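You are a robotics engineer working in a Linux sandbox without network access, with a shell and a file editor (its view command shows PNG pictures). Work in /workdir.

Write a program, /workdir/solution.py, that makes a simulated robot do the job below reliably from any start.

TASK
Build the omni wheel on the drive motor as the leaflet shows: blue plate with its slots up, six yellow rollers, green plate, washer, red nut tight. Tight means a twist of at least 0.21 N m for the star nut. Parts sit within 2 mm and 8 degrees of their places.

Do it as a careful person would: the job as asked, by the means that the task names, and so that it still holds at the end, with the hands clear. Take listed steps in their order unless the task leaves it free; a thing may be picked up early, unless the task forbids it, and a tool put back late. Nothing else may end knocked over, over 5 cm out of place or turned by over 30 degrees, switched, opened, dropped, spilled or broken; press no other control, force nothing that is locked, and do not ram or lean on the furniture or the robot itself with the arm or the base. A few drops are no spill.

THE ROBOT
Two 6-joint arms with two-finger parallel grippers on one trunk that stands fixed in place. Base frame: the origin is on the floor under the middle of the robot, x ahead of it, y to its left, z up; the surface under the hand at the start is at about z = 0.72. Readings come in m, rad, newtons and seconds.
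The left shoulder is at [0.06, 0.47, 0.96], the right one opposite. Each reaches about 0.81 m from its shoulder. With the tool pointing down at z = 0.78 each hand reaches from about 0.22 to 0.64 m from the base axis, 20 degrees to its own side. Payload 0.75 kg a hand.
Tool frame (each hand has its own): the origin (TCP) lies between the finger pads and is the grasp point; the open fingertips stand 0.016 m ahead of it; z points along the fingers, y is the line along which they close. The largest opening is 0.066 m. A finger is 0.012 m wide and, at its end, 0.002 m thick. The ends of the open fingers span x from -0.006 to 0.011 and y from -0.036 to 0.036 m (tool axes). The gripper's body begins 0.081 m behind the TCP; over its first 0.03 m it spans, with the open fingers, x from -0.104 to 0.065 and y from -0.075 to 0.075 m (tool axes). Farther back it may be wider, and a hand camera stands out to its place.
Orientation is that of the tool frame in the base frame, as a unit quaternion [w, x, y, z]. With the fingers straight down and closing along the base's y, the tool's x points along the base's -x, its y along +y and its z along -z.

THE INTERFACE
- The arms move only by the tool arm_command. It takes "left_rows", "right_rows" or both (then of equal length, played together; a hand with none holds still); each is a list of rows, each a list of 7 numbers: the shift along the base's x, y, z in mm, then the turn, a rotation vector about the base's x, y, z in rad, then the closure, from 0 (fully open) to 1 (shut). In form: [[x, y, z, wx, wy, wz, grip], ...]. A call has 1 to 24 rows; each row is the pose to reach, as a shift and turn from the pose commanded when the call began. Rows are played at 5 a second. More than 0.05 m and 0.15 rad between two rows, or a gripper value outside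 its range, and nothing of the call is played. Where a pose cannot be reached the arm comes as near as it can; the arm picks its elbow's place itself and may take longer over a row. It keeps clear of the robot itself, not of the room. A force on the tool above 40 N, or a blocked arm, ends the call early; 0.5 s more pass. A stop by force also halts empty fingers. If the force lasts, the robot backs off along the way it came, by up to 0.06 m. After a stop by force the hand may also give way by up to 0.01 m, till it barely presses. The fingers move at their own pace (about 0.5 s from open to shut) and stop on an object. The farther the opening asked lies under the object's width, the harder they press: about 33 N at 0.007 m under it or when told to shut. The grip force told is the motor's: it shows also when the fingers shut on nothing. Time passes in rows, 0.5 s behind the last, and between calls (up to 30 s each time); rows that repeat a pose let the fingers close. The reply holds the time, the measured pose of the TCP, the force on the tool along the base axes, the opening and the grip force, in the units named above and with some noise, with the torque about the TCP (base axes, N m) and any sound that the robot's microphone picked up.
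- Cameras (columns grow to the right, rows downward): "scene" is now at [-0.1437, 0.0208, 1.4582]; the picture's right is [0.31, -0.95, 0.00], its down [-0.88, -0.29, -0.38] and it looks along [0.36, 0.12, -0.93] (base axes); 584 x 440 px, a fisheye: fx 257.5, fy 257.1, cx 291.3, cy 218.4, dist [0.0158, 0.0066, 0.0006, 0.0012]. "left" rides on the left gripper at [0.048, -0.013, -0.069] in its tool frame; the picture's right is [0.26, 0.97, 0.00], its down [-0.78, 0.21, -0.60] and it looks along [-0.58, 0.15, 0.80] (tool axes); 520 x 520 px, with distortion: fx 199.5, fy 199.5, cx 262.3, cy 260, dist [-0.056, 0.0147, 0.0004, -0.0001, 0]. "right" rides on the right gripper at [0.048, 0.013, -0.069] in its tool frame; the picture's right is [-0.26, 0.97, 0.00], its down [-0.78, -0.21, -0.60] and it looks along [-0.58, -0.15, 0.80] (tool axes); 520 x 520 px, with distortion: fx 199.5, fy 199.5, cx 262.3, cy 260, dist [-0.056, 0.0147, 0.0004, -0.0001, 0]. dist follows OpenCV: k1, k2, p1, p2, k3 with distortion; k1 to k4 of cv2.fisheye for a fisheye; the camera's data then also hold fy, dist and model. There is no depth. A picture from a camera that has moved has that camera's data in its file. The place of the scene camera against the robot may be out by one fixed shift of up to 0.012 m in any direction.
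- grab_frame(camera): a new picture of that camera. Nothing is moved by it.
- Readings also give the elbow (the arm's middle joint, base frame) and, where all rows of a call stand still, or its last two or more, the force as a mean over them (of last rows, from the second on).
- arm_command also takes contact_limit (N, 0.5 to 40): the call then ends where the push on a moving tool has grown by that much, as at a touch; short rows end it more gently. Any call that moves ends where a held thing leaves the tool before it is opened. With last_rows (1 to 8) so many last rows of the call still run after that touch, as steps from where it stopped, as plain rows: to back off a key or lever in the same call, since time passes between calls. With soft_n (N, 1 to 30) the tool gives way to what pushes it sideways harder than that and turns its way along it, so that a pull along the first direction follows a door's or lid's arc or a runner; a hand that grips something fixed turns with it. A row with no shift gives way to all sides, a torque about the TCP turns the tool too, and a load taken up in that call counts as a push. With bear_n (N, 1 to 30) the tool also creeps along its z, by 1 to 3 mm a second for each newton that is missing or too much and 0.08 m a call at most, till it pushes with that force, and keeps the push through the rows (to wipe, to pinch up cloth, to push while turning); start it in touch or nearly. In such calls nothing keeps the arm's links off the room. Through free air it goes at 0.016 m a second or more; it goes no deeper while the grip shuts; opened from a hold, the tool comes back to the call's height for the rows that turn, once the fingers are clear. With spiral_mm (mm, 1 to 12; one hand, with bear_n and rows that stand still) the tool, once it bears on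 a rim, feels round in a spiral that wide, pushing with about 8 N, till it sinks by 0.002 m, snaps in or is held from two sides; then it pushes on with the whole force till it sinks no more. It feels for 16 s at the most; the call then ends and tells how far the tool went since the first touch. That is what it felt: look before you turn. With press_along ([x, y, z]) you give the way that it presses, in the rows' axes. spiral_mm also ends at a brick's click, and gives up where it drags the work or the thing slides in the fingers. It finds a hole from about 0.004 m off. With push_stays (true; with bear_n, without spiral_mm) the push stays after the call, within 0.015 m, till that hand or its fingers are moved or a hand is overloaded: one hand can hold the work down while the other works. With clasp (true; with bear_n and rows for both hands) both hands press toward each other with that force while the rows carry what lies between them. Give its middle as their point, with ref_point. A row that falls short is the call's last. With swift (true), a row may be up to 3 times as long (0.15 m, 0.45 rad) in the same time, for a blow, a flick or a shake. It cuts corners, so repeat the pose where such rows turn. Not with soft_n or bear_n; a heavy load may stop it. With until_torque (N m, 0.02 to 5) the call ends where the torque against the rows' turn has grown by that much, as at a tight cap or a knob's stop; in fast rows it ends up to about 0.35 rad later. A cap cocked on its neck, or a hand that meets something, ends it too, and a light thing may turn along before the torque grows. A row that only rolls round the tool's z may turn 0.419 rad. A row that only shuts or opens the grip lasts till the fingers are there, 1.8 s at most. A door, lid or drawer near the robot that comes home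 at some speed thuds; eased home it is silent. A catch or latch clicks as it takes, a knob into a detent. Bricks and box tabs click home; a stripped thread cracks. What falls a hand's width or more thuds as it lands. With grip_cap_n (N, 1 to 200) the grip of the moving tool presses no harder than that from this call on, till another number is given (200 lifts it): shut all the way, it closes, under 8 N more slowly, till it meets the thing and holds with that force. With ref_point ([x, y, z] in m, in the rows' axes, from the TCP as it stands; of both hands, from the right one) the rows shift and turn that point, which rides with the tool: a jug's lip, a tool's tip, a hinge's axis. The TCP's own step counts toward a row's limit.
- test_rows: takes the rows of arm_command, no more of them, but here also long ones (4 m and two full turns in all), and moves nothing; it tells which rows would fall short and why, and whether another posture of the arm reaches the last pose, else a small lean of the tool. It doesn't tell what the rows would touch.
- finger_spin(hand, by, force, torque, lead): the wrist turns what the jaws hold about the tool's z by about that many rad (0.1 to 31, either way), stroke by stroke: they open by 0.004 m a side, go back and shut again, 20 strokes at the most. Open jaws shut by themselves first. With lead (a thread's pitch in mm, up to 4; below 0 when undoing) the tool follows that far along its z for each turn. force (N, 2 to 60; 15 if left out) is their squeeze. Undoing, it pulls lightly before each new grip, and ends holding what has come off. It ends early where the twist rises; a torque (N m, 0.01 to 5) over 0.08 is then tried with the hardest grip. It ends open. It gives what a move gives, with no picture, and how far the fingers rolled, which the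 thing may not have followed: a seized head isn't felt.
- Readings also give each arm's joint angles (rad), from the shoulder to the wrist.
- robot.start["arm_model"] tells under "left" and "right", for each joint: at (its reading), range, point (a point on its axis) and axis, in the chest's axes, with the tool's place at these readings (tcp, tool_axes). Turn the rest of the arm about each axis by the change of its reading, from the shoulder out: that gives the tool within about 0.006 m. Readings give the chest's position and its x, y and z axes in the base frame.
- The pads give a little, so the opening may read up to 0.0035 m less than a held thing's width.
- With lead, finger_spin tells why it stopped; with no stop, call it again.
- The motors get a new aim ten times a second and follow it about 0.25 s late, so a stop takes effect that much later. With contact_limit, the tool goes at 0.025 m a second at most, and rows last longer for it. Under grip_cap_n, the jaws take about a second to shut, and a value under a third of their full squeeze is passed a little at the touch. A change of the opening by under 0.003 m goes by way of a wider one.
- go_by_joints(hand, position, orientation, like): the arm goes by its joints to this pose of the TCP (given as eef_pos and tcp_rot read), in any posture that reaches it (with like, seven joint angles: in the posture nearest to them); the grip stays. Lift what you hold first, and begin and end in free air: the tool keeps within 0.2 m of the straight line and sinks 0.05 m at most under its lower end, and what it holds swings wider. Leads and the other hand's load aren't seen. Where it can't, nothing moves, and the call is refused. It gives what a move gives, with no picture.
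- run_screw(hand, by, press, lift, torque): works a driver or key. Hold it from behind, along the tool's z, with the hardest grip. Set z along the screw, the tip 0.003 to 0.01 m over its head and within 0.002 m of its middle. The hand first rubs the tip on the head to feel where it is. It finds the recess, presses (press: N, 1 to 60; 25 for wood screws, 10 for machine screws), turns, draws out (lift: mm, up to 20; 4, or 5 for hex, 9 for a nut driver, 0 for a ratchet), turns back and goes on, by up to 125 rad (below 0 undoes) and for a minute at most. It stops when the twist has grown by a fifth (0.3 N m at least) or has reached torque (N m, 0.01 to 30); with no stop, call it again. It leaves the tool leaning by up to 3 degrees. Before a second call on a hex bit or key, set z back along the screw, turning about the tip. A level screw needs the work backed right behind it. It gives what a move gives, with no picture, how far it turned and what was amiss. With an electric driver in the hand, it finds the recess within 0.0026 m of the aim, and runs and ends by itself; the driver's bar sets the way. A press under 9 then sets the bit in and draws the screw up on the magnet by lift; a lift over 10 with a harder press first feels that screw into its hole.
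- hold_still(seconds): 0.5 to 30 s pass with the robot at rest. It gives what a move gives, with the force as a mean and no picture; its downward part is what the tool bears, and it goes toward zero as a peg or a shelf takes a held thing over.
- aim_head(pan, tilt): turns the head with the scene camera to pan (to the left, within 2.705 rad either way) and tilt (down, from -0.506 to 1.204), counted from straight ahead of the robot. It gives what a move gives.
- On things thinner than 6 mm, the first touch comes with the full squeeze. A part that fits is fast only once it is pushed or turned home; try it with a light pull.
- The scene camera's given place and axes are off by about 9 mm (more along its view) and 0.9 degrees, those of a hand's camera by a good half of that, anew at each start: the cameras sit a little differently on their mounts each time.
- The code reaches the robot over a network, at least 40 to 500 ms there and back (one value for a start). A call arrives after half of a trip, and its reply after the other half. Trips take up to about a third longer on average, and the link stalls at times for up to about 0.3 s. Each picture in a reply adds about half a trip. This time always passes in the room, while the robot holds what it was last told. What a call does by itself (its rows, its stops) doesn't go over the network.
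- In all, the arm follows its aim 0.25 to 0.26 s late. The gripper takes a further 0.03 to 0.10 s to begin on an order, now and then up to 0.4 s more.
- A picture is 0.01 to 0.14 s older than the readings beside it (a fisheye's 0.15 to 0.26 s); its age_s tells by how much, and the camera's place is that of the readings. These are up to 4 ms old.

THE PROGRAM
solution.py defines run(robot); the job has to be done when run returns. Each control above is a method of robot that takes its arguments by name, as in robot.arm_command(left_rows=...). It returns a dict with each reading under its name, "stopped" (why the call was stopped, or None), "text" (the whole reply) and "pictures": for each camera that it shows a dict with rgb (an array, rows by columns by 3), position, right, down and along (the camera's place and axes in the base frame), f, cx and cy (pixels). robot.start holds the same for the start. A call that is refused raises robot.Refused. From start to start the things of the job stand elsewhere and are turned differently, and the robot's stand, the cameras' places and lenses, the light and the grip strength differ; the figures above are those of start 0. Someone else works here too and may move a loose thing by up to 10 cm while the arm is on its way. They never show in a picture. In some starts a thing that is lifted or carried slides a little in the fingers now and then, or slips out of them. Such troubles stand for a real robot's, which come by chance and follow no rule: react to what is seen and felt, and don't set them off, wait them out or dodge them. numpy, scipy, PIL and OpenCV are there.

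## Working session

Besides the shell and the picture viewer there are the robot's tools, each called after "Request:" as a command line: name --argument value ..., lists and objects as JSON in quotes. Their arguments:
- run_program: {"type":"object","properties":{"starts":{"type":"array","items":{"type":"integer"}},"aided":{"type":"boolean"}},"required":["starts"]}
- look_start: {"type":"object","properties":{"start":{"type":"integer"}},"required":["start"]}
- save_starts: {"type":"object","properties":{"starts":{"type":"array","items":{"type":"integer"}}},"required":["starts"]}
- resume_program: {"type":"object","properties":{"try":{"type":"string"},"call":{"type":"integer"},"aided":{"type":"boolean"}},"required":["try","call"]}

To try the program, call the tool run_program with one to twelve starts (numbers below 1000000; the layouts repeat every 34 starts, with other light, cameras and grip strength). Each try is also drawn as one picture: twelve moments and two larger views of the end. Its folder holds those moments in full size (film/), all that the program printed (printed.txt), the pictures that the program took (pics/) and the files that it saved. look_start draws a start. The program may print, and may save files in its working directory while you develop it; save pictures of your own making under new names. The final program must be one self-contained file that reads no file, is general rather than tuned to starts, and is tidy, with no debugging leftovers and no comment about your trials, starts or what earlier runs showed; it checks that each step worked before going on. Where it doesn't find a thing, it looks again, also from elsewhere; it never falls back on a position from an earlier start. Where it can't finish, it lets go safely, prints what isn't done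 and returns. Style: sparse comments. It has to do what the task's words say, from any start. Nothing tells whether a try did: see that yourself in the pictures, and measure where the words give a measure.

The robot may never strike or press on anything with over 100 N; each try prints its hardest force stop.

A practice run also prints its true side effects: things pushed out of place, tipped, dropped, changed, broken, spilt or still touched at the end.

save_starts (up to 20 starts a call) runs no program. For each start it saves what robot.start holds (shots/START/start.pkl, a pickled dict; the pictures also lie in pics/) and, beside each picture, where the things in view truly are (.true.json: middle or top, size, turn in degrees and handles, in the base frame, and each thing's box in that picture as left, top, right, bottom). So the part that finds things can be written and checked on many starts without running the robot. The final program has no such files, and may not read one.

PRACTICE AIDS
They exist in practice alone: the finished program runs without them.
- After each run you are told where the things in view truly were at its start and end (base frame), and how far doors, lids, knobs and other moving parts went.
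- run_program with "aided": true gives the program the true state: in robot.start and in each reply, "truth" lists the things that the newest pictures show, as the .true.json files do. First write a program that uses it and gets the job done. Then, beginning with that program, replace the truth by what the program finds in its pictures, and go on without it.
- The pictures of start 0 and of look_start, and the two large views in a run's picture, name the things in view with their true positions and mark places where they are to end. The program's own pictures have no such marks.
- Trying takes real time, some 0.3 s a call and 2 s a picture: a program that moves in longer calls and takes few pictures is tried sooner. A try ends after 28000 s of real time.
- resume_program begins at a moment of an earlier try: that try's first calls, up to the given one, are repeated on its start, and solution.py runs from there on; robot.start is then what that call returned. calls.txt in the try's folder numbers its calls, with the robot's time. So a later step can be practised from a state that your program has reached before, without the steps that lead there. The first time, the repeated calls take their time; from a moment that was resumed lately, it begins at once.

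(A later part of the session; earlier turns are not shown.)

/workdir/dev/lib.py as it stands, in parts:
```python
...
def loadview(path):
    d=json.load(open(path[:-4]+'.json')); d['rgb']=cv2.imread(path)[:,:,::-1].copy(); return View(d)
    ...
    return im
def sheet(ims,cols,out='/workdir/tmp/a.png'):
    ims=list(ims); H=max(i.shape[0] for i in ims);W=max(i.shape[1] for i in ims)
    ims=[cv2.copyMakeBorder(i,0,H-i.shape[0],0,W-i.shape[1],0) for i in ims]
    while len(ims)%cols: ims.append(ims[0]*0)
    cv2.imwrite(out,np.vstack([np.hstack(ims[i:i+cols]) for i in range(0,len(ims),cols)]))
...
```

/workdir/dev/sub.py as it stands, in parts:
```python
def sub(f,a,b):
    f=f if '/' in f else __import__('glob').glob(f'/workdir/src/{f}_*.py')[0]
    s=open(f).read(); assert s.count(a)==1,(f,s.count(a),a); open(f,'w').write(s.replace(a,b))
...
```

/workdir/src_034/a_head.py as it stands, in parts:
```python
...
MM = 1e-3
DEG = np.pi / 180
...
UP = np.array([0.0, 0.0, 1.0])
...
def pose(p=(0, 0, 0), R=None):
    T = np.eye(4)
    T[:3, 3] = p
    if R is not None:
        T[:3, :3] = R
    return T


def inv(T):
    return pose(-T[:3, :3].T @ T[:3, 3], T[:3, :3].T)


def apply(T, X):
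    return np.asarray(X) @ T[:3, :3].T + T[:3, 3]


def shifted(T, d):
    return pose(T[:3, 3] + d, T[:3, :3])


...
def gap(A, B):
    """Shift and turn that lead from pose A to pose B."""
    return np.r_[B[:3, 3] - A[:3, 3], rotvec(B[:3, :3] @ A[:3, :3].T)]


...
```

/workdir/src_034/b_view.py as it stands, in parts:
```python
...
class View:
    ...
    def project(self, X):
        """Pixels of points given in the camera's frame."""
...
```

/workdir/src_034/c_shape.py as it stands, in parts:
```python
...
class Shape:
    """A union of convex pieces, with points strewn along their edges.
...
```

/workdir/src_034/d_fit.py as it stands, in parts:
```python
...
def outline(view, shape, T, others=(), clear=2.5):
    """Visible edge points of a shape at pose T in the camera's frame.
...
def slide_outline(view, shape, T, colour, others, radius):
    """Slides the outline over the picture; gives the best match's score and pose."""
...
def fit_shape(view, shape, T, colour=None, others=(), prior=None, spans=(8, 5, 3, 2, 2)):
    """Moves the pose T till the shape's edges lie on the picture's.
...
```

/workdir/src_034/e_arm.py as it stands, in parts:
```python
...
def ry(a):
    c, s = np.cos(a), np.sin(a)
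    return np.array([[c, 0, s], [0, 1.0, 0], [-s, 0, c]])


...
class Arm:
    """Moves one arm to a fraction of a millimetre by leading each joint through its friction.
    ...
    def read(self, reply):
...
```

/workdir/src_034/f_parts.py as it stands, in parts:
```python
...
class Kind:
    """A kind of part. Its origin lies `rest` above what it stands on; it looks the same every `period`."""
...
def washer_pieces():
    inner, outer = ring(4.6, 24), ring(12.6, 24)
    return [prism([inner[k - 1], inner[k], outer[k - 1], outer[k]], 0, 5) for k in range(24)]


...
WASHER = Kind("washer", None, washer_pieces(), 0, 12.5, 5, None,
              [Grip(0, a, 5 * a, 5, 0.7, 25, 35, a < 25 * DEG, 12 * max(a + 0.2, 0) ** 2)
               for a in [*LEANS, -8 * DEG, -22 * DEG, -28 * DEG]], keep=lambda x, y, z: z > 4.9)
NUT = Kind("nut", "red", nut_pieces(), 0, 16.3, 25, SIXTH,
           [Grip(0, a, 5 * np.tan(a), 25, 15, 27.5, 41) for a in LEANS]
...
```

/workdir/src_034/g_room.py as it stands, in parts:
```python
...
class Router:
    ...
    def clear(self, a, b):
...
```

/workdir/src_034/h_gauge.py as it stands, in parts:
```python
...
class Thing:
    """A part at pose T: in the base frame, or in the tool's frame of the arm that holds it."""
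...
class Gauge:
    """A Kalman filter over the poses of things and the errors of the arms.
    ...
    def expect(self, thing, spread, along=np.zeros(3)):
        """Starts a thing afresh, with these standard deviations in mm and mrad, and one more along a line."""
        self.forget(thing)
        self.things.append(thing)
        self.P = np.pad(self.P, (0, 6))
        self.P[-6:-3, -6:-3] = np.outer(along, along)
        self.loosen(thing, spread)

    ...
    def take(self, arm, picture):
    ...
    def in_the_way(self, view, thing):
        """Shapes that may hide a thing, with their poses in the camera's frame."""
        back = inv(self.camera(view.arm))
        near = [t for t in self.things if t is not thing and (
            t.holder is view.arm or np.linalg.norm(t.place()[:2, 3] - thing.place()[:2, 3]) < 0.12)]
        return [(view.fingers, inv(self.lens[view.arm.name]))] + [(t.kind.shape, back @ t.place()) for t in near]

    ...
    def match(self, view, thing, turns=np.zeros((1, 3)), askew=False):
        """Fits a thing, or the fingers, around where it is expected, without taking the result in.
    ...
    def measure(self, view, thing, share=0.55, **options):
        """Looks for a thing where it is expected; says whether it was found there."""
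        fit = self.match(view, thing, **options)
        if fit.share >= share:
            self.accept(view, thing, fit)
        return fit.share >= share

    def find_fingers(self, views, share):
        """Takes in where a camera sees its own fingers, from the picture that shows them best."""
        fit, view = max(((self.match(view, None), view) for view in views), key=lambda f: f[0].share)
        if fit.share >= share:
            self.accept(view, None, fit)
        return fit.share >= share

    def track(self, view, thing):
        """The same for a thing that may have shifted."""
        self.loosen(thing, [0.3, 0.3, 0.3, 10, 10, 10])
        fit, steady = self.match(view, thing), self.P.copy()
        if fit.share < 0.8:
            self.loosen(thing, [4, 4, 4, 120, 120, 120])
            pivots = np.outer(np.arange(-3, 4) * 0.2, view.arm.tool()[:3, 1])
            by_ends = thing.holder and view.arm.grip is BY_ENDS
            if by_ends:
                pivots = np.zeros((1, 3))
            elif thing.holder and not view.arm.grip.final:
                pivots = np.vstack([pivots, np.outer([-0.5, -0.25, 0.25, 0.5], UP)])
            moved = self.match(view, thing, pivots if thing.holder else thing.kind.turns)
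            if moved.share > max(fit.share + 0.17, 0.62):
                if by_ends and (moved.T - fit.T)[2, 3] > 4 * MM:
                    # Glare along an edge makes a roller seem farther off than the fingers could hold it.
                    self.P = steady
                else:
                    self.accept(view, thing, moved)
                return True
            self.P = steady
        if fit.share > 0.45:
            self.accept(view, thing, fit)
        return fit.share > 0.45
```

```bash
cd /workdir && cat dev/sub.py; sed -n 84,98p dev/lib.py | cut -c1-200; cat > tmp/w5.py <<'EOF'
exec(open('/workdir/dev/lib.py').read())
import re
class R: pass
R.start=pickle.load(open('/workdir/shots/0/start.pkl','rb'))
def pic(path):
    p=json.load(open(path[:-3]+'json')); p['rgb']=cv2.imread(path)[...,::-1].copy(); return p
num=lambda p:int(p.split('/')[-1].split('_')[0])
cases=[]
for d in sorted(glob.glob('/workdir/runs/03[23]_start*')):
    fits,calls=pickle.load(open(d+'/log.pkl','rb'))
    grabs=[c for c in calls if c[1]=='grab_frame']
    pics=[p for p in sorted(glob.glob(d+'/pics/*.png'),key=num) if num(p)>0]
    path={c[0]:p for c,p in zip(grabs,pics)}; tr={c[0]:c[3].get('truth') for c in grabs}
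    seen=set(); start=None
    for f in fits:
        if f['name']!='washer' or f['n'] in seen: continue
        seen.add(f['n'])
        if not 0.02<f['opening']<0.027: start=None; lastt=-99; continue
        if start is None: start=f['lens']@f['T']
        t=tr[f['n']]; t=t['things'] if isinstance(t,dict) else t or []
        t=[x for x in t if x['name']=='thick washer']
        if not t: continue
        tool=f['camera']@inv(f['lens']); assumed=np.degrees(np.arccos((tool@start)[2,2]))
        if abs(t[0]['tilt']-assumed)>14 and abs(t[0]['tilt']-assumed-lastt)>5:
            lastt=t[0]['tilt']-assumed
            cases.append((path[f['n']],f['cam'],f['lens'],f['opening'],start,tool,t[0]['tilt']))
for run,h,first,ids,gi in (('035_start170','right',384,(402,405,408,413),11),):
    arm=Arm(R,h); g=Gauge([arm]); arm.opening=0.066
    P=lambda i:f'/workdir/runs/{run}/pics/{i:03d}_{h}.png'
    g.find_fingers([g.take(arm,pic(P(i))) for i in (19,22,25,28)],0.75)
    for i in ids: cases.append((P(i),h,g.lens[h],0.0235,shifted(inv(WASHER.grips[gi].T),[0.0004,0,-0.0017]),loadview(P(i)).T@inv(g.lens[h]),45))
pickle.dump(cases,open('/workdir/tmp/wcases.pkl','wb')); print(len(cases))
EOF
python3 tmp/w5.py; cat > tmp/w6.py <<'EOF'
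exec(open('/workdir/tmp/w5.py').read().split('cases=[]')[0])
tiles=[]; SH=[0]
def L(*a):
    if a[0]=='fit': SH[0]=a[3].share
t0=time.time()
for k,(path,h,lens,opening,start,tool,true) in enumerate(pickle.load(open('/workdir/tmp/wcases.pkl','rb'))):
    arm=Arm(R,h); g=Gauge([arm]); g.P*=1e-4; g.lens[h]=lens; arm.opening=opening
    w=Thing(WASHER,start); w.holder=arm; arm.held=w; arm.grip=WASHER.grips[0]; g.expect(w,[.3,.3,.5,30,50,30])
    view=g.take(arm,pic(path)); ok=g.track(view,w)
    tilt=np.degrees(np.arccos((tool@w.T)[2,2])); piv=gap(start,w.T)[4]/DEG
    T=inv(lens)@w.T; c=view.project(T[:3,3]).astype(int)-45
    t=cv2.resize(view.rgb[c[1]:c[1]+90,c[0]:c[0]+90,::-1].astype(np.uint8),(225,225),interpolation=cv2.INTER_CUBIC); t=(255*(t/255.)**0.7).astype(np.uint8)
    for u in outline(view,WASHER.shape,T)[1][::2]: cv2.circle(t,tuple(((u-c+.5)*2.5).astype(int).tolist()),1,(0,0,255),-1)
    cv2.putText(t,f'{k} {int(ok)} p{piv:.0f} t{tilt:.0f}/{true} {SH[0]:.2f}',(2,14),0,0.5,(255,255,0),2)
    tiles.append(t)
while len(tiles)%6: tiles.append(0*tiles[0])
cv2.imwrite('/workdir/tmp/a.png',np.vstack([np.hstack(tiles[i:i+6]) for i in range(0,len(tiles),6)])); print(time.time()-t0)
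EOF
python3 tmp/w6.py
```

```text
def sub(f,a,b):
    f=f if '/' in f else __import__('glob').glob(f'/workdir/src/{f}_*.py')[0]
    s=open(f).read(); assert s.count(a)==1,(f,s.count(a),a); open(f,'w').write(s.replace(a,b))
def cut(f,a,b,new):
    """replace from a up to (not including) b; b=None: to the end"""
    f=f if '/' in f else __import__('glob').glob(f'/workdir/src/{f}_*.py')[0]
    s=open(f).read(); i=s.index(a); j=s.index(b,i) if b else len(s); open(f,'w').write(s[:i]+new+s[j:])
def loadrun(run):
    """fits, calls, {call number: picture path}"""
    F,C=pickle.load(open(f'/workdir/runs/{run}/log.pkl','rb'))
    files=sorted((f for f in glob.glob(f'/workdir/runs/{run}/pics/*.png') if not os.path.basename(f).startswith('000')),key=lambda f:int(os.path.basename(f).split('_')[0]))
    grabs=[c[0] for c in C if c[1]=='grab_frame']
    return F,C,dict(zip(grabs[::-1],files[::-1]))
def showfits(run,ids,cols=3,size=440,r=None):
    F,C,P=loadrun(run); ims=[]
    for i in ids:
        f=F[i]; v=loadview(P[f['n']] if f['n'] else f"/workdir/runs/{run}/pics/000_{f['cam']}.png")
        fg=fingers(f['opening']); shape=KINDS[f['name']].shape if f['name'] in KINDS else fg
        oth=[(fg,inv(f['lens']))]+[(KINDS[n].shape,inv(f['camera'])@T) for n,T in f['others'] if np.linalg.norm((inv(f['camera'])@T-f['T'])[:3,3])<0.15] if shape is not fg else []
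        ims.append(draw(v,[(shape,f['T'],oth)],size=size,r=r,text=f"#{i} {f['name']} {f['share']:.2f}"))
    sheet(ims,cols)
import io
43
11.79615569114685
```

View /workdir/tmp/a.png

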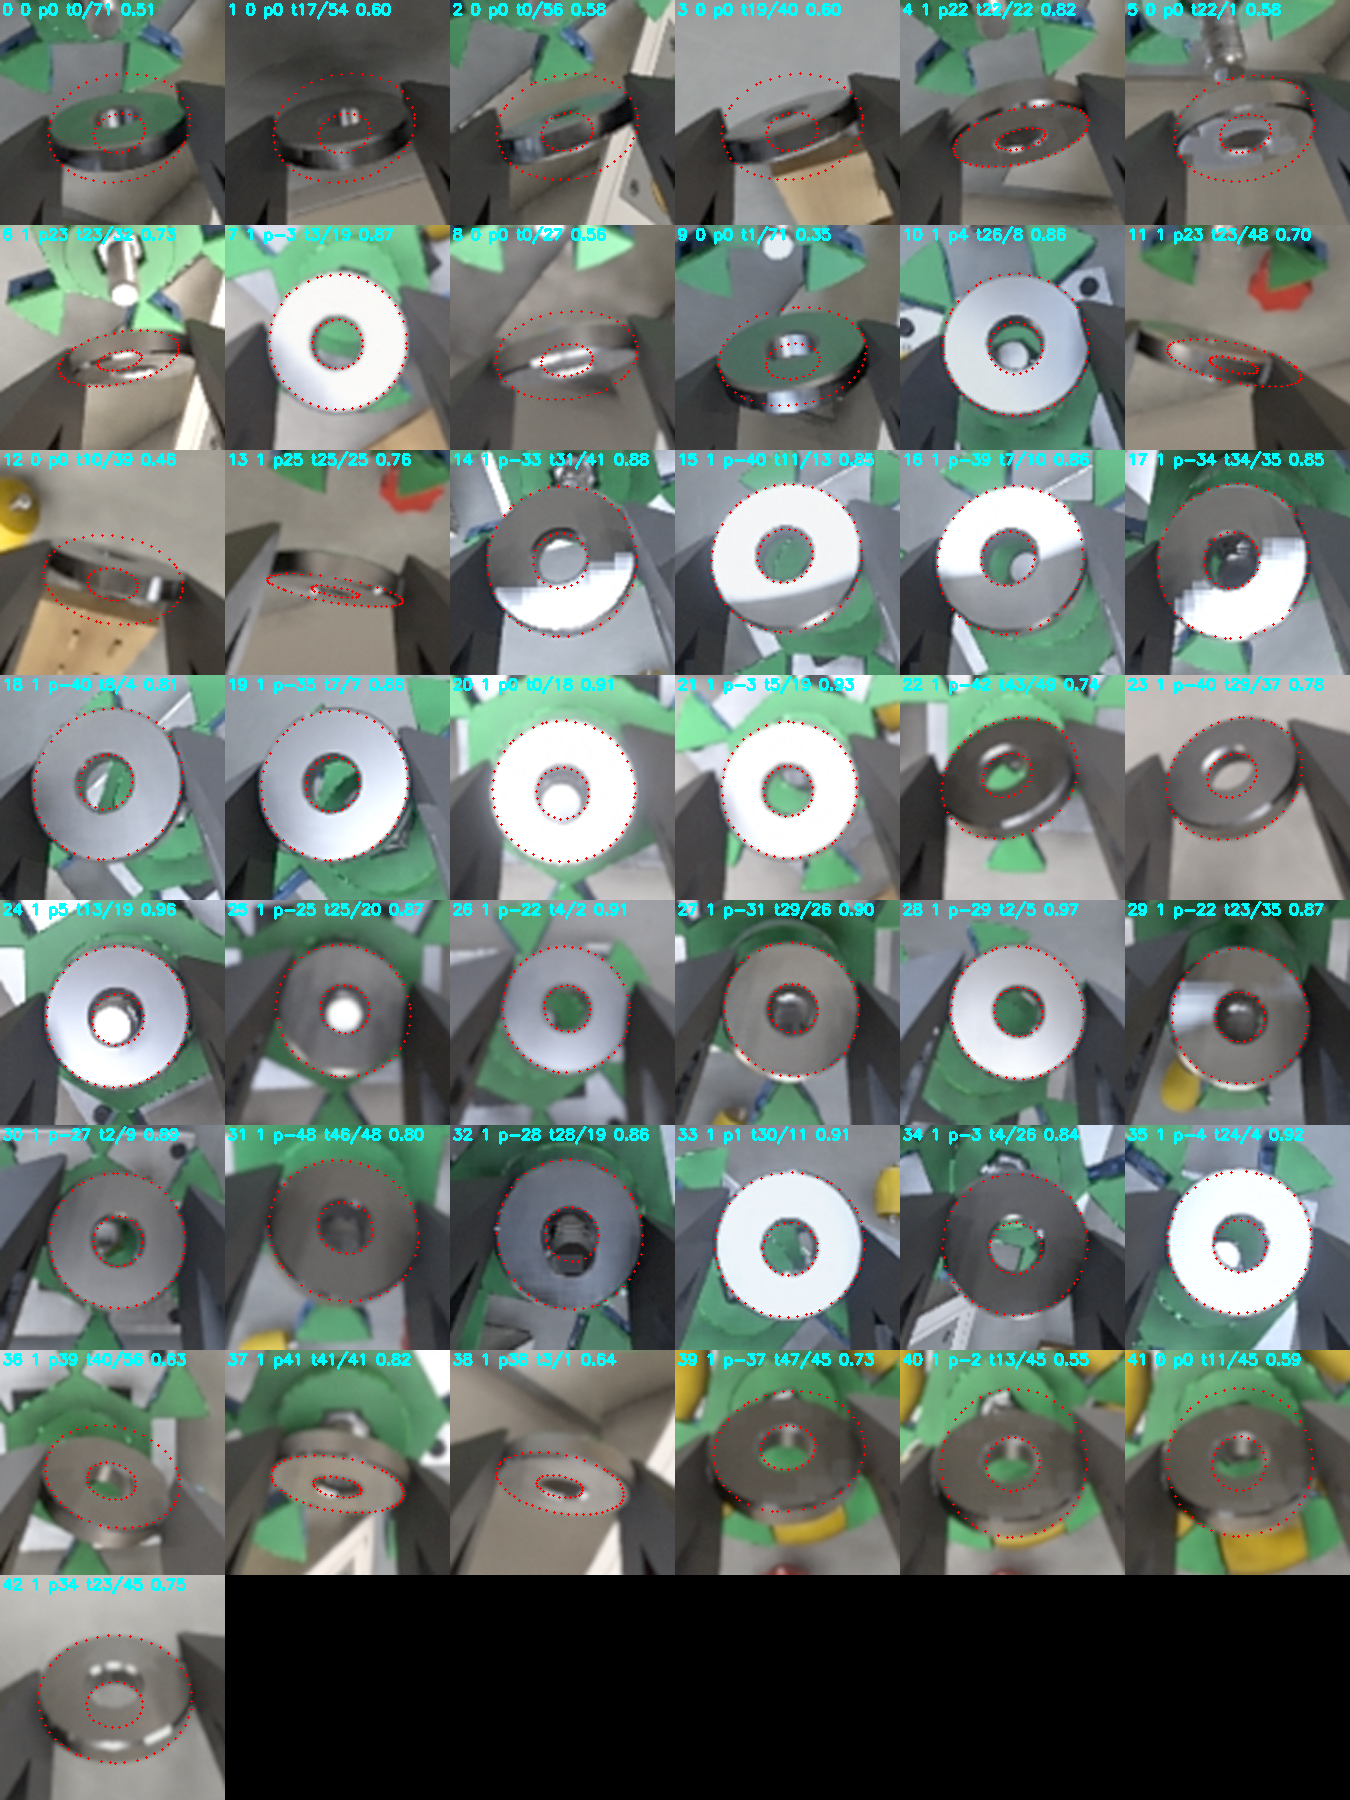

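```bash
cd /workdir && python3 - <<'EOF'
exec(open('dev/sub.py').read())
sub('f','NUT = Kind("nut"','WHOLE_WASHER = Shape(washer_pieces(), creases=True)\nNUT = Kind("nut"')
sub('h','''    def track(self, view, thing):
        """The same for a thing that may have shifted."""
''','''    def follow_swing(self, view, washer):
        """Finds how far the washer has swung round in the fingers; its top alone doesn't tell which way."""
        back, others = inv(self.lens[view.arm.name]), self.in_the_way(view, washer)
        turn = np.kron(np.eye(2), back[:3, :3])
        firm = turn @ np.diag(np.array([2 * MM, 0.6 * MM, 2 * MM, 0.05, 0.08, 0.05]) ** -2) @ turn.T
        middle, fits = pose(apply(washer.T, WASHER.height / 2 * UP)), {}
        for angle in range(-90, 90, 10):
            T = back @ middle @ pose(R=ry(angle * DEG)) @ inv(middle) @ washer.T
            start = slide_outline(view, WHOLE_WASHER, T, None, others, 5)[1]
            fits[angle] = fit_shape(view, WHOLE_WASHER, start, None, others, (T, firm), (3, 2, 2))
        best = max(fits.values(), key=lambda fit: fit.share)
        L("swing", [round(100 * fit.share) for fit in fits.values()])
        if best.share > max(fits[0].share + 0.06, 0.5):
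            washer.T = inv(back) @ best.T
            self.expect(washer, [1, 0.4, 1, 30, 40, 30])

    def track(self, view, thing):
        """Measures a thing that may have shifted."""
        if thing.holder and thing.kind is WASHER:
            self.follow_swing(view, thing)
''')
s=open('tmp/w6.py').read().replace("    if a[0]=='fit': SH[0]=a[3].share","    if a[0]=='fit': SH[0]=a[3].share\n    if a[0]=='swing': print(k,*a[1][:9],'|',a[1][9],'|',*a[1][10:])")
open('tmp/w6.py','w').write(s)
EOF
python3 tmp/w6.py
```

```text
0 30 34 46 34 30 34 31 48 37 | 36 | 60 40 47 48 54 50 60 54
1 36 30 33 25 24 27 30 19 29 | 28 | 44 37 59 44 40 51 62 46
2 45 38 40 42 42 43 38 42 41 | 43 | 41 48 37 58 50 64 52 38
3 43 35 27 20 25 27 22 15 21 | 22 | 33 34 37 56 41 61 42 30
4 43 42 38 41 31 33 38 38 46 | 39 | 40 64 67 50 44 59 46 52
5 34 31 30 24 31 29 33 36 40 | 32 | 57 53 63 53 61 50 45 36
6 33 35 41 52 47 46 47 37 37 | 40 | 52 59 80 74 55 52 47 36
7 22 25 28 39 49 76 92 90 91 | 86 | 78 64 32 23 24 22 22 24
8 26 22 21 25 29 30 28 32 33 | 37 | 31 50 71 87 47 39 29 25
9 43 45 33 29 26 25 26 29 28 | 49 | 33 34 25 46 29 35 85 49
10 28 29 34 49 58 89 84 77 66 | 83 | 71 61 47 47 30 35 27 23
11 27 24 21 24 24 24 24 21 24 | 27 | 22 47 58 58 64 51 32 23
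12 22 21 19 23 24 21 17 17 21 | 25 | 28 41 57 83 73 49 32 32
13 17 13 17 19 20 20 16 17 23 | 35 | 43 37 76 67 39 50 29 16
14 39 34 45 53 70 76 78 79 56 | 57 | 46 40 41 43 44 46 44 49
15 21 23 44 55 73 83 69 60 74 | 62 | 40 35 29 34 32 15 13 33
16 26 25 41 63 90 90 72 62 70 | 61 | 40 39 32 25 34 39 44 30
17 34 33 32 48 35 72 75 79 66 | 67 | 41 42 23 37 28 37 52 38
18 22 23 37 39 43 72 79 70 59 | 50 | 40 37 35 32 28 26 25 16
19 23 22 42 33 50 68 77 76 63 | 56 | 44 41 35 35 27 25 19 15
20 22 12 20 22 47 52 93 92 93 | 86 | 85 71 40 25 31 29 24 25
21 28 21 22 33 47 59 78 97 97 | 92 | 86 72 52 37 28 24 18 26
22 26 43 42 62 69 64 53 56 50 | 50 | 42 42 39 38 39 40 23 35
23 23 27 50 65 76 65 38 50 51 | 43 | 40 35 37 32 26 37 32 40
24 26 25 25 38 35 31 68 86 86 | 83 | 85 58 43 46 32 34 24 33
25 32 19 26 28 36 66 71 81 68 | 71 | 72 57 38 33 28 28 19 28
26 22 20 25 40 45 66 75 85 77 | 72 | 75 52 40 37 30 24 23 32
27 25 21 23 25 57 59 76 77 82 | 83 | 63 50 51 37 34 37 28 26
28 15 26 17 47 70 70 90 83 76 | 64 | 57 37 33 17 21 31 34 31
29 32 40 39 27 45 50 46 49 52 | 44 | 40 42 44 42 40 42 48 23
30 27 34 28 22 24 30 32 35 33 | 35 | 35 51 40 35 33 27 44 37
31 16 24 39 61 70 52 56 52 49 | 53 | 33 44 47 28 27 20 37 15
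32 34 33 43 45 54 68 81 76 70 | 58 | 67 60 53 37 38 33 28 30
33 20 26 31 45 59 88 88 88 84 | 86 | 69 56 37 29 33 21 22 27
34 29 37 39 38 54 61 84 84 81 | 72 | 58 41 40 23 30 26 17 24
35 21 16 31 42 66 87 92 83 86 | 89 | 68 46 34 26 22 26 20 21
36 31 29 46 80 63 50 45 42 33 | 24 | 42 48 37 49 34 36 25 38
37 53 42 38 41 33 29 40 42 38 | 37 | 47 45 59 85 67 51 61 49
38 34 37 28 24 20 21 25 23 26 | 36 | 37 50 35 74 51 41 45 42
39 35 35 35 33 52 68 59 48 43 | 50 | 44 49 52 45 46 28 33 23
40 29 27 36 48 59 60 62 52 53 | 55 | 54 36 53 44 54 34 36 24
41 38 31 25 35 44 53 54 51 57 | 49 | 46 45 39 51 53 36 34 26
42 31 22 23 49 65 65 47 50 38 | 45 | 38 34 48 31 41 34 34 23
21.4719078540802
```

View /workdir/tmp/a.png

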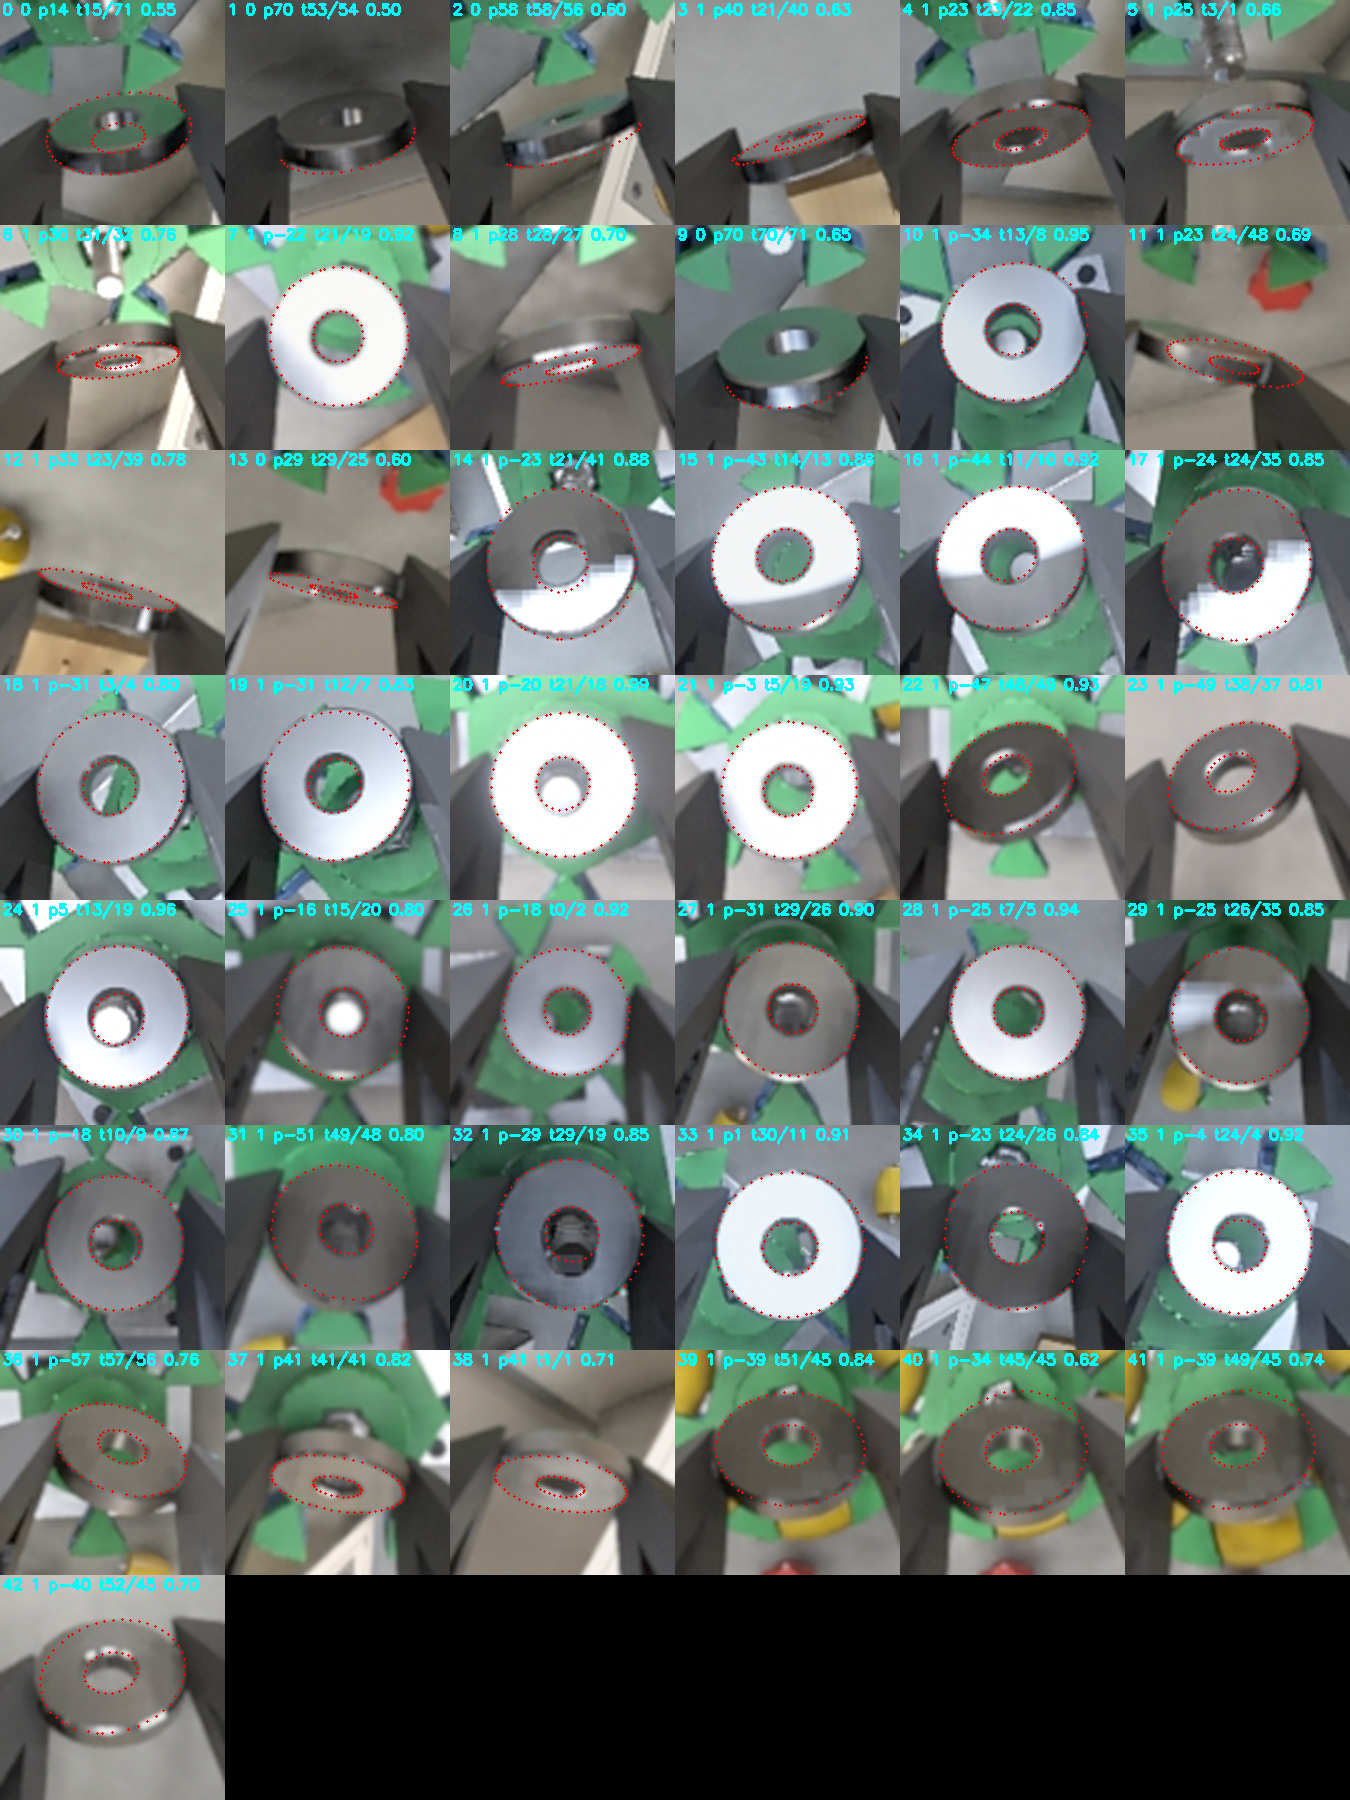

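```bash
cd /workdir && python3 - <<'EOF'
s=open('tmp/w5.py').read()
s=s.replace("if abs(t[0]['tilt']-assumed)>14 and abs(t[0]['tilt']-assumed-lastt)>5:","if abs(t[0]['tilt']-assumed)<7 and assumed<6:").replace('wcases.pkl','wcalm.pkl').replace("(402,405,408,413)","(384,386,389)").replace(",45))",",11))")
open('tmp/w5b.py','w').write(s)
open('tmp/w7.py','w').write('''
exec(open('/workdir/tmp/w5.py').read().split('cases=[]')[0])
SH=[];SW=[]
def L(*a):
    if a[0]=='fit': SH.append(a[3].share)
    if a[0]=='swing': SW.append(a[1])
rows=[]
cases=pickle.load(open(f'/workdir/tmp/{sys.argv[1]}.pkl','rb'))
for k,(path,h,lens,opening,start,tool,true) in list(enumerate(cases))[int(sys.argv[2])::int(sys.argv[3])]:
    arm=Arm(R,h); g=Gauge([arm]); g.P*=1e-4; g.lens[h]=lens; arm.opening=opening
    w=Thing(WASHER,start); w.holder=arm; arm.held=w; arm.grip=WASHER.grips[0]; g.expect(w,[.5,.4,1,30,50,30])
    view=g.take(arm,pic(path)); first=g.match(view,w).share; SH.clear(); SW.clear(); ok=g.track(view,w)
    tilt=np.degrees(np.arccos((tool@w.T)[2,2])); piv=gap(start,w.T)[4]/DEG
    sw=SW[0] if SW else [0]*18
    rows.append((k,ok,piv,tilt-true,100*first,100*SH[0],sw[9],max(sw)-sw[9]))
rows=np.array(rows); print(len(rows),'lost',(rows[:,1]==0).sum(),'err>10',(np.abs(rows[:,3])>10).sum(),'err>20',(np.abs(rows[:,3])>20).sum(),'first<80',(rows[:,4]<80).sum())
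print(rows[(np.abs(rows[:,3])>10)|(rows[:,1]==0)|(len(sys.argv)>4)].round().astype(int))
''')
EOF
python3 tmp/w5b.py; (python3 tmp/w7.py wcalm 0 2 > tmp/r0.txt &); python3 tmp/w7.py wcalm 1 2; sleep 2; cat tmp/r0.txt;  python3 tmp/w7.py wcases 0 1 all
```

```text
480
240 lost 0 err>10 3 err>20 1 first<80 57
[[ 61   1 -21  20  86  85  72  13]
 [115   1 -27  26  76  76  69  11]
 [239   1 -17  17  93  76  64  11]]
240 lost 0 err>10 12 err>20 8 first<80 67
[[  6   1 -27  26  74  73  83   6]
 [142   1 -26  24  92  95  69  10]
 [210   1 -25  21  84  86  80  11]
 [212   1 -14  11  87  91  86   6]
 [252   1 -26  25  80  67  54   9]
 [262   1 -20  16  80  90  82  11]
 [394   1  14  14  91  91  82   7]
 [398   1 -27  26  78  87  72  15]
 [402   1 -27  23  79  78  67   9]
 [442   1 -22  24  75  83  79   7]
 [462   1 -20  19  87  76  54  17]
 [474   1 -25  24  79  78  70  10]]
43 lost 5 err>10 12 err>20 5 first<80 37
[[  0   0  14 -56   0  82  36  24]
 [  1   0  70  -1  33  96  28  34]
 [  2   0  58   2  35  93  43  21]
 [  3   1  40 -19  28  77  22  39]
 [  4   1  23   1  40  85  39  28]
 [  5   1  25   2  41  66  32  31]
 [  6   1  30  -1  37  74  40  40]
 [  7   1 -22   2  89  92  86   6]
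 [  8   1  28   1  28  89  37  50]
 [  9   0  70  -1   0  81  49  36]
 [ 10   1 -34   5  85  95  83   6]
 [ 11   1  23 -24  34  86  27  37]
 [ 12   1  33 -16  33  88  25  58]
 [ 13   0  29   4  44  58  35  41]
 [ 14   1 -23 -20  60  78  57  22]
 [ 15   1 -43   1  44  88  62  21]
 [ 16   1 -44   1  48  92  61  29]
 [ 17   1 -24 -11  59  85  67  12]
 [ 18   1 -31  -1  49  76  50  29]
 [ 19   1 -31   5  53  83  56  21]
 [ 20   1 -20   3  92  99  86   7]
 [ 21   1  -2 -15  93  93  92   5]
 [ 22   1 -47  -1  49  93  50  19]
 [ 23   1 -49   1  47  81  43  33]
 [ 24   1   0 -17  81  83  83   3]
 [ 25   1 -16  -5  67  80  71  10]
 [ 26   1 -18  -2  76  92  72  13]
 [ 27   1   1 -23  67  75  83   0]
 [ 28   1 -25   2  64  94  64  26]
 [ 29   1 -25  -9   0  56  44   8]
 [ 30   1 -18   1  37  53  35  16]
 [ 31   1 -51   1  50  67  53  17]
 [ 32   1 -29  10  60  85  58  23]
 [ 33   1   0  18  79  79  86   2]
 [ 34   1 -23  -2  75  84  72  12]
 [ 35   1  -4  20  91  91  89   3]
 [ 36   1 -57   1  23  76  24  56]
 [ 37   1  41   0  37  82  37  48]
 [ 38   1  41   0  30  71  36  38]
 [ 39   1 -39   6  45  66  50  18]
 [ 40   1 -34   0  48  62  55   7]
 [ 41   1 -39   4  40  50  49   8]
 [ 42   1 -40   7  20  59  45  20]]
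```

```bash
cd /workdir && python3 - <<'EOF'
exec(open('dev/sub.py').read())
sub('h','''        if best.share > max(fits[0].share + 0.06, 0.5):
            washer.T = inv(back) @ best.T
            self.expect(washer, [1, 0.4, 1, 30, 40, 30])
''','''        swung = best.share > max(fits[0].share + 0.06, 0.5)
        if swung:
            washer.T = inv(back) @ best.T
            self.expect(washer, [1, 0.4, 1, 30, 60, 30])
        return swung
''')
sub('h','''"""Finds how far the washer has swung round in the fingers; its top alone doesn't tell which way."""''','''"""Takes in a swing of the washer in the fingers, if there was one; its top alone doesn't tell which way."""''')
sub('h','''        if thing.holder and thing.kind is WASHER:
            self.follow_swing(view, thing)
''','')
sub('h','''        if fit.share < 0.8:
''','''        if fit.share < 0.68 and thing.holder and thing.kind is WASHER and self.follow_swing(view, thing):
            return self.measure(view, thing, 0.45)
        if fit.share < 0.8:
''')
s=open('tmp/w7.py').read().replace("'first<80',(rows[:,4]<80)","'first<68',(rows[:,4]<68)"); open('tmp/w7.py','w').write(s)
EOF
(python3 tmp/w7.py wcalm 0 2 > tmp/r0.txt &); python3 tmp/w7.py wcalm 1 2; sleep 2; cat tmp/r0.txt;  python3 tmp/w7.py wcases 0 1
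```

```text
240 lost 0 err>10 0 err>20 0 first<68 8
[]
240 lost 1 err>10 2 err>20 2 first<68 13
[[  6   1 -27  26  74  73   0   0]
 [182   0  40  41  64  64  55   7]]
43 lost 11 err>10 18 err>20 7 first<68 34
[[  0   0  14 -56   0  39  36  24]
 [  1   0  70  -1  33  34  28  34]
 [  2   0  58   2  35  37  43  21]
 [  3   0  59   1  28  32  22  39]
 [  7   1  -3 -17  89  88   0   0]
 [  8   0  38  11  28  32  37  50]
 [  9   0  70  -1   0  71  49  36]
 [ 10   1   4  18  85  86   0   0]
 [ 11   0  48   0  34  35  27  37]
 [ 12   0  40  -9  33  32  25  58]
 [ 13   0  29   4  44  44  35  41]
 [ 14   1 -23 -20  60  64  57  22]
 [ 17   1 -25 -10  59  57  67  12]
 [ 20   1  -1 -17  92  91   0   0]
 [ 21   1  -2 -15  93  93   0   0]
 [ 24   1   0 -17  81  83   0   0]
 [ 26   1   1  16  76  75   0   0]
 [ 27   1   1 -23  67  75   0   0]
 [ 29   0 -15 -21   0  33  44   8]
 [ 30   1  18  37  37  38  35  16]
 [ 32   1 -29  10  60  61  58  23]
 [ 33   1   0  18  79  79   0   0]
 [ 34   1  -2 -22  75  75   0   0]
 [ 35   1  -4  20  91  91   0   0]
 [ 41   0 -10 -24  40  43  49   8]]
```

```bash
cd /workdir && ls && cmp solution.py tmp/solution_034.py && wc -l solution.py && diff -r src src_034 | head -120
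```

```text
__pycache__
dev
pics
runs
shots
solution.py
src
src_019
src_020
src_022
src_023
src_027
src_029
src_030
src_031
src_034
start0
tmp
2431 solution.py
diff -r src/f_parts.py src_034/f_parts.py
92d91
< WHOLE_WASHER = Shape(washer_pieces(), creases=True)
diff -r src/h_gauge.py src_034/h_gauge.py
234,251d233
<     def follow_swing(self, view, washer):
<         """Takes in a swing of the washer in the fingers, if there was one; its top alone doesn't tell which way."""
<         back, others = inv(self.lens[view.arm.name]), self.in_the_way(view, washer)
<         turn = np.kron(np.eye(2), back[:3, :3])
<         firm = turn @ np.diag(np.array([2 * MM, 0.6 * MM, 2 * MM, 0.05, 0.08, 0.05]) ** -2) @ turn.T
<         middle, fits = pose(apply(washer.T, WASHER.height / 2 * UP)), {}
<         for angle in range(-90, 90, 10):
<             T = back @ middle @ pose(R=ry(angle * DEG)) @ inv(middle) @ washer.T
<             start = slide_outline(view, WHOLE_WASHER, T, None, others, 5)[1]
<             fits[angle] = fit_shape(view, WHOLE_WASHER, start, None, others, (T, firm), (3, 2, 2))
<         best = max(fits.values(), key=lambda fit: fit.share)
<         L("swing", [round(100 * fit.share) for fit in fits.values()])
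<         swung = best.share > max(fits[0].share + 0.06, 0.5)
<         if swung:
<             washer.T = inv(back) @ best.T
<             self.expect(washer, [1, 0.4, 1, 30, 60, 30])
<         return swung
< 
253c235
<         """Measures a thing that may have shifted."""
---
>         """The same for a thing that may have shifted."""
256,257d237
<         if fit.share < 0.68 and thing.holder and thing.kind is WASHER and self.follow_swing(view, thing):
<             return self.measure(view, thing, 0.45)
```

```bash
cd /workdir && python3 dev/ends.py 035; python3 dev/ends2.py 035 172,0.45,0.065 175,0.5,0.015 176,0.45,0.065 177,0.45,-0.035 178,0.5,-0.085; cat dev/ends2.py; ls tmp/*.png | tail
```

```text
import sys, glob, json, re, numpy as np, cv2
run = sys.argv[1]
exec(open('dev/ends.py').read().split("for d in")[0])
rows = []
for arg in sys.argv[2:]:
    s, x, y = arg.split(',')
    P = np.array([float(x), float(y), 0.81])
    d = f'runs/{run}_start{s}'
    pics = sorted(glob.glob(d + '/pics/*_left.png') + glob.glob(d + '/pics/*_right.png'), key=lambda p: int(re.findall(r'/(\d+)_[lr]', p)[-1]))
    out = []
    for p in pics:
        c = json.load(open(p[:-3] + 'json'))
        v = np.array([c['right'], c['down'], c['along']]) @ (P - c['position'])
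        if v[2] < 0.07: continue
        u = np.array([c['cx'], c['cy']]) + c['f'] * v[:2] / v[2]
        r = int(c['f'] * 0.07 / v[2])
        if (u < r * 0.6).any() or (u > 520 - r * 0.6).any() or np.linalg.norm(v) > 0.22: continue
        t = crop(cv2.imread(p), u, r)
        b, yy, g, rr = masks(t)
        cv2.putText(t, s + ' ' + p.split('/')[-1][:-4], (5, 20), 0, 0.6, (255, 255, 255), 2)
        out.append((t, b.sum(), g.sum(), rr.sum()))
    first_green = next(i for i, o in enumerate(out) if o[2] > 4000 and i > len(out) / 3)
    rows.append(np.hstack([o[0] for o in out[first_green - 4:first_green]]))
cv2.imwrite('tmp/a.png', np.vstack(rows))
tmp/a.png
tmp/b.png
tmp/m0.png
tmp/m1.png
tmp/m2.png
tmp/p1.png
tmp/p2.png
tmp/p3.png
```

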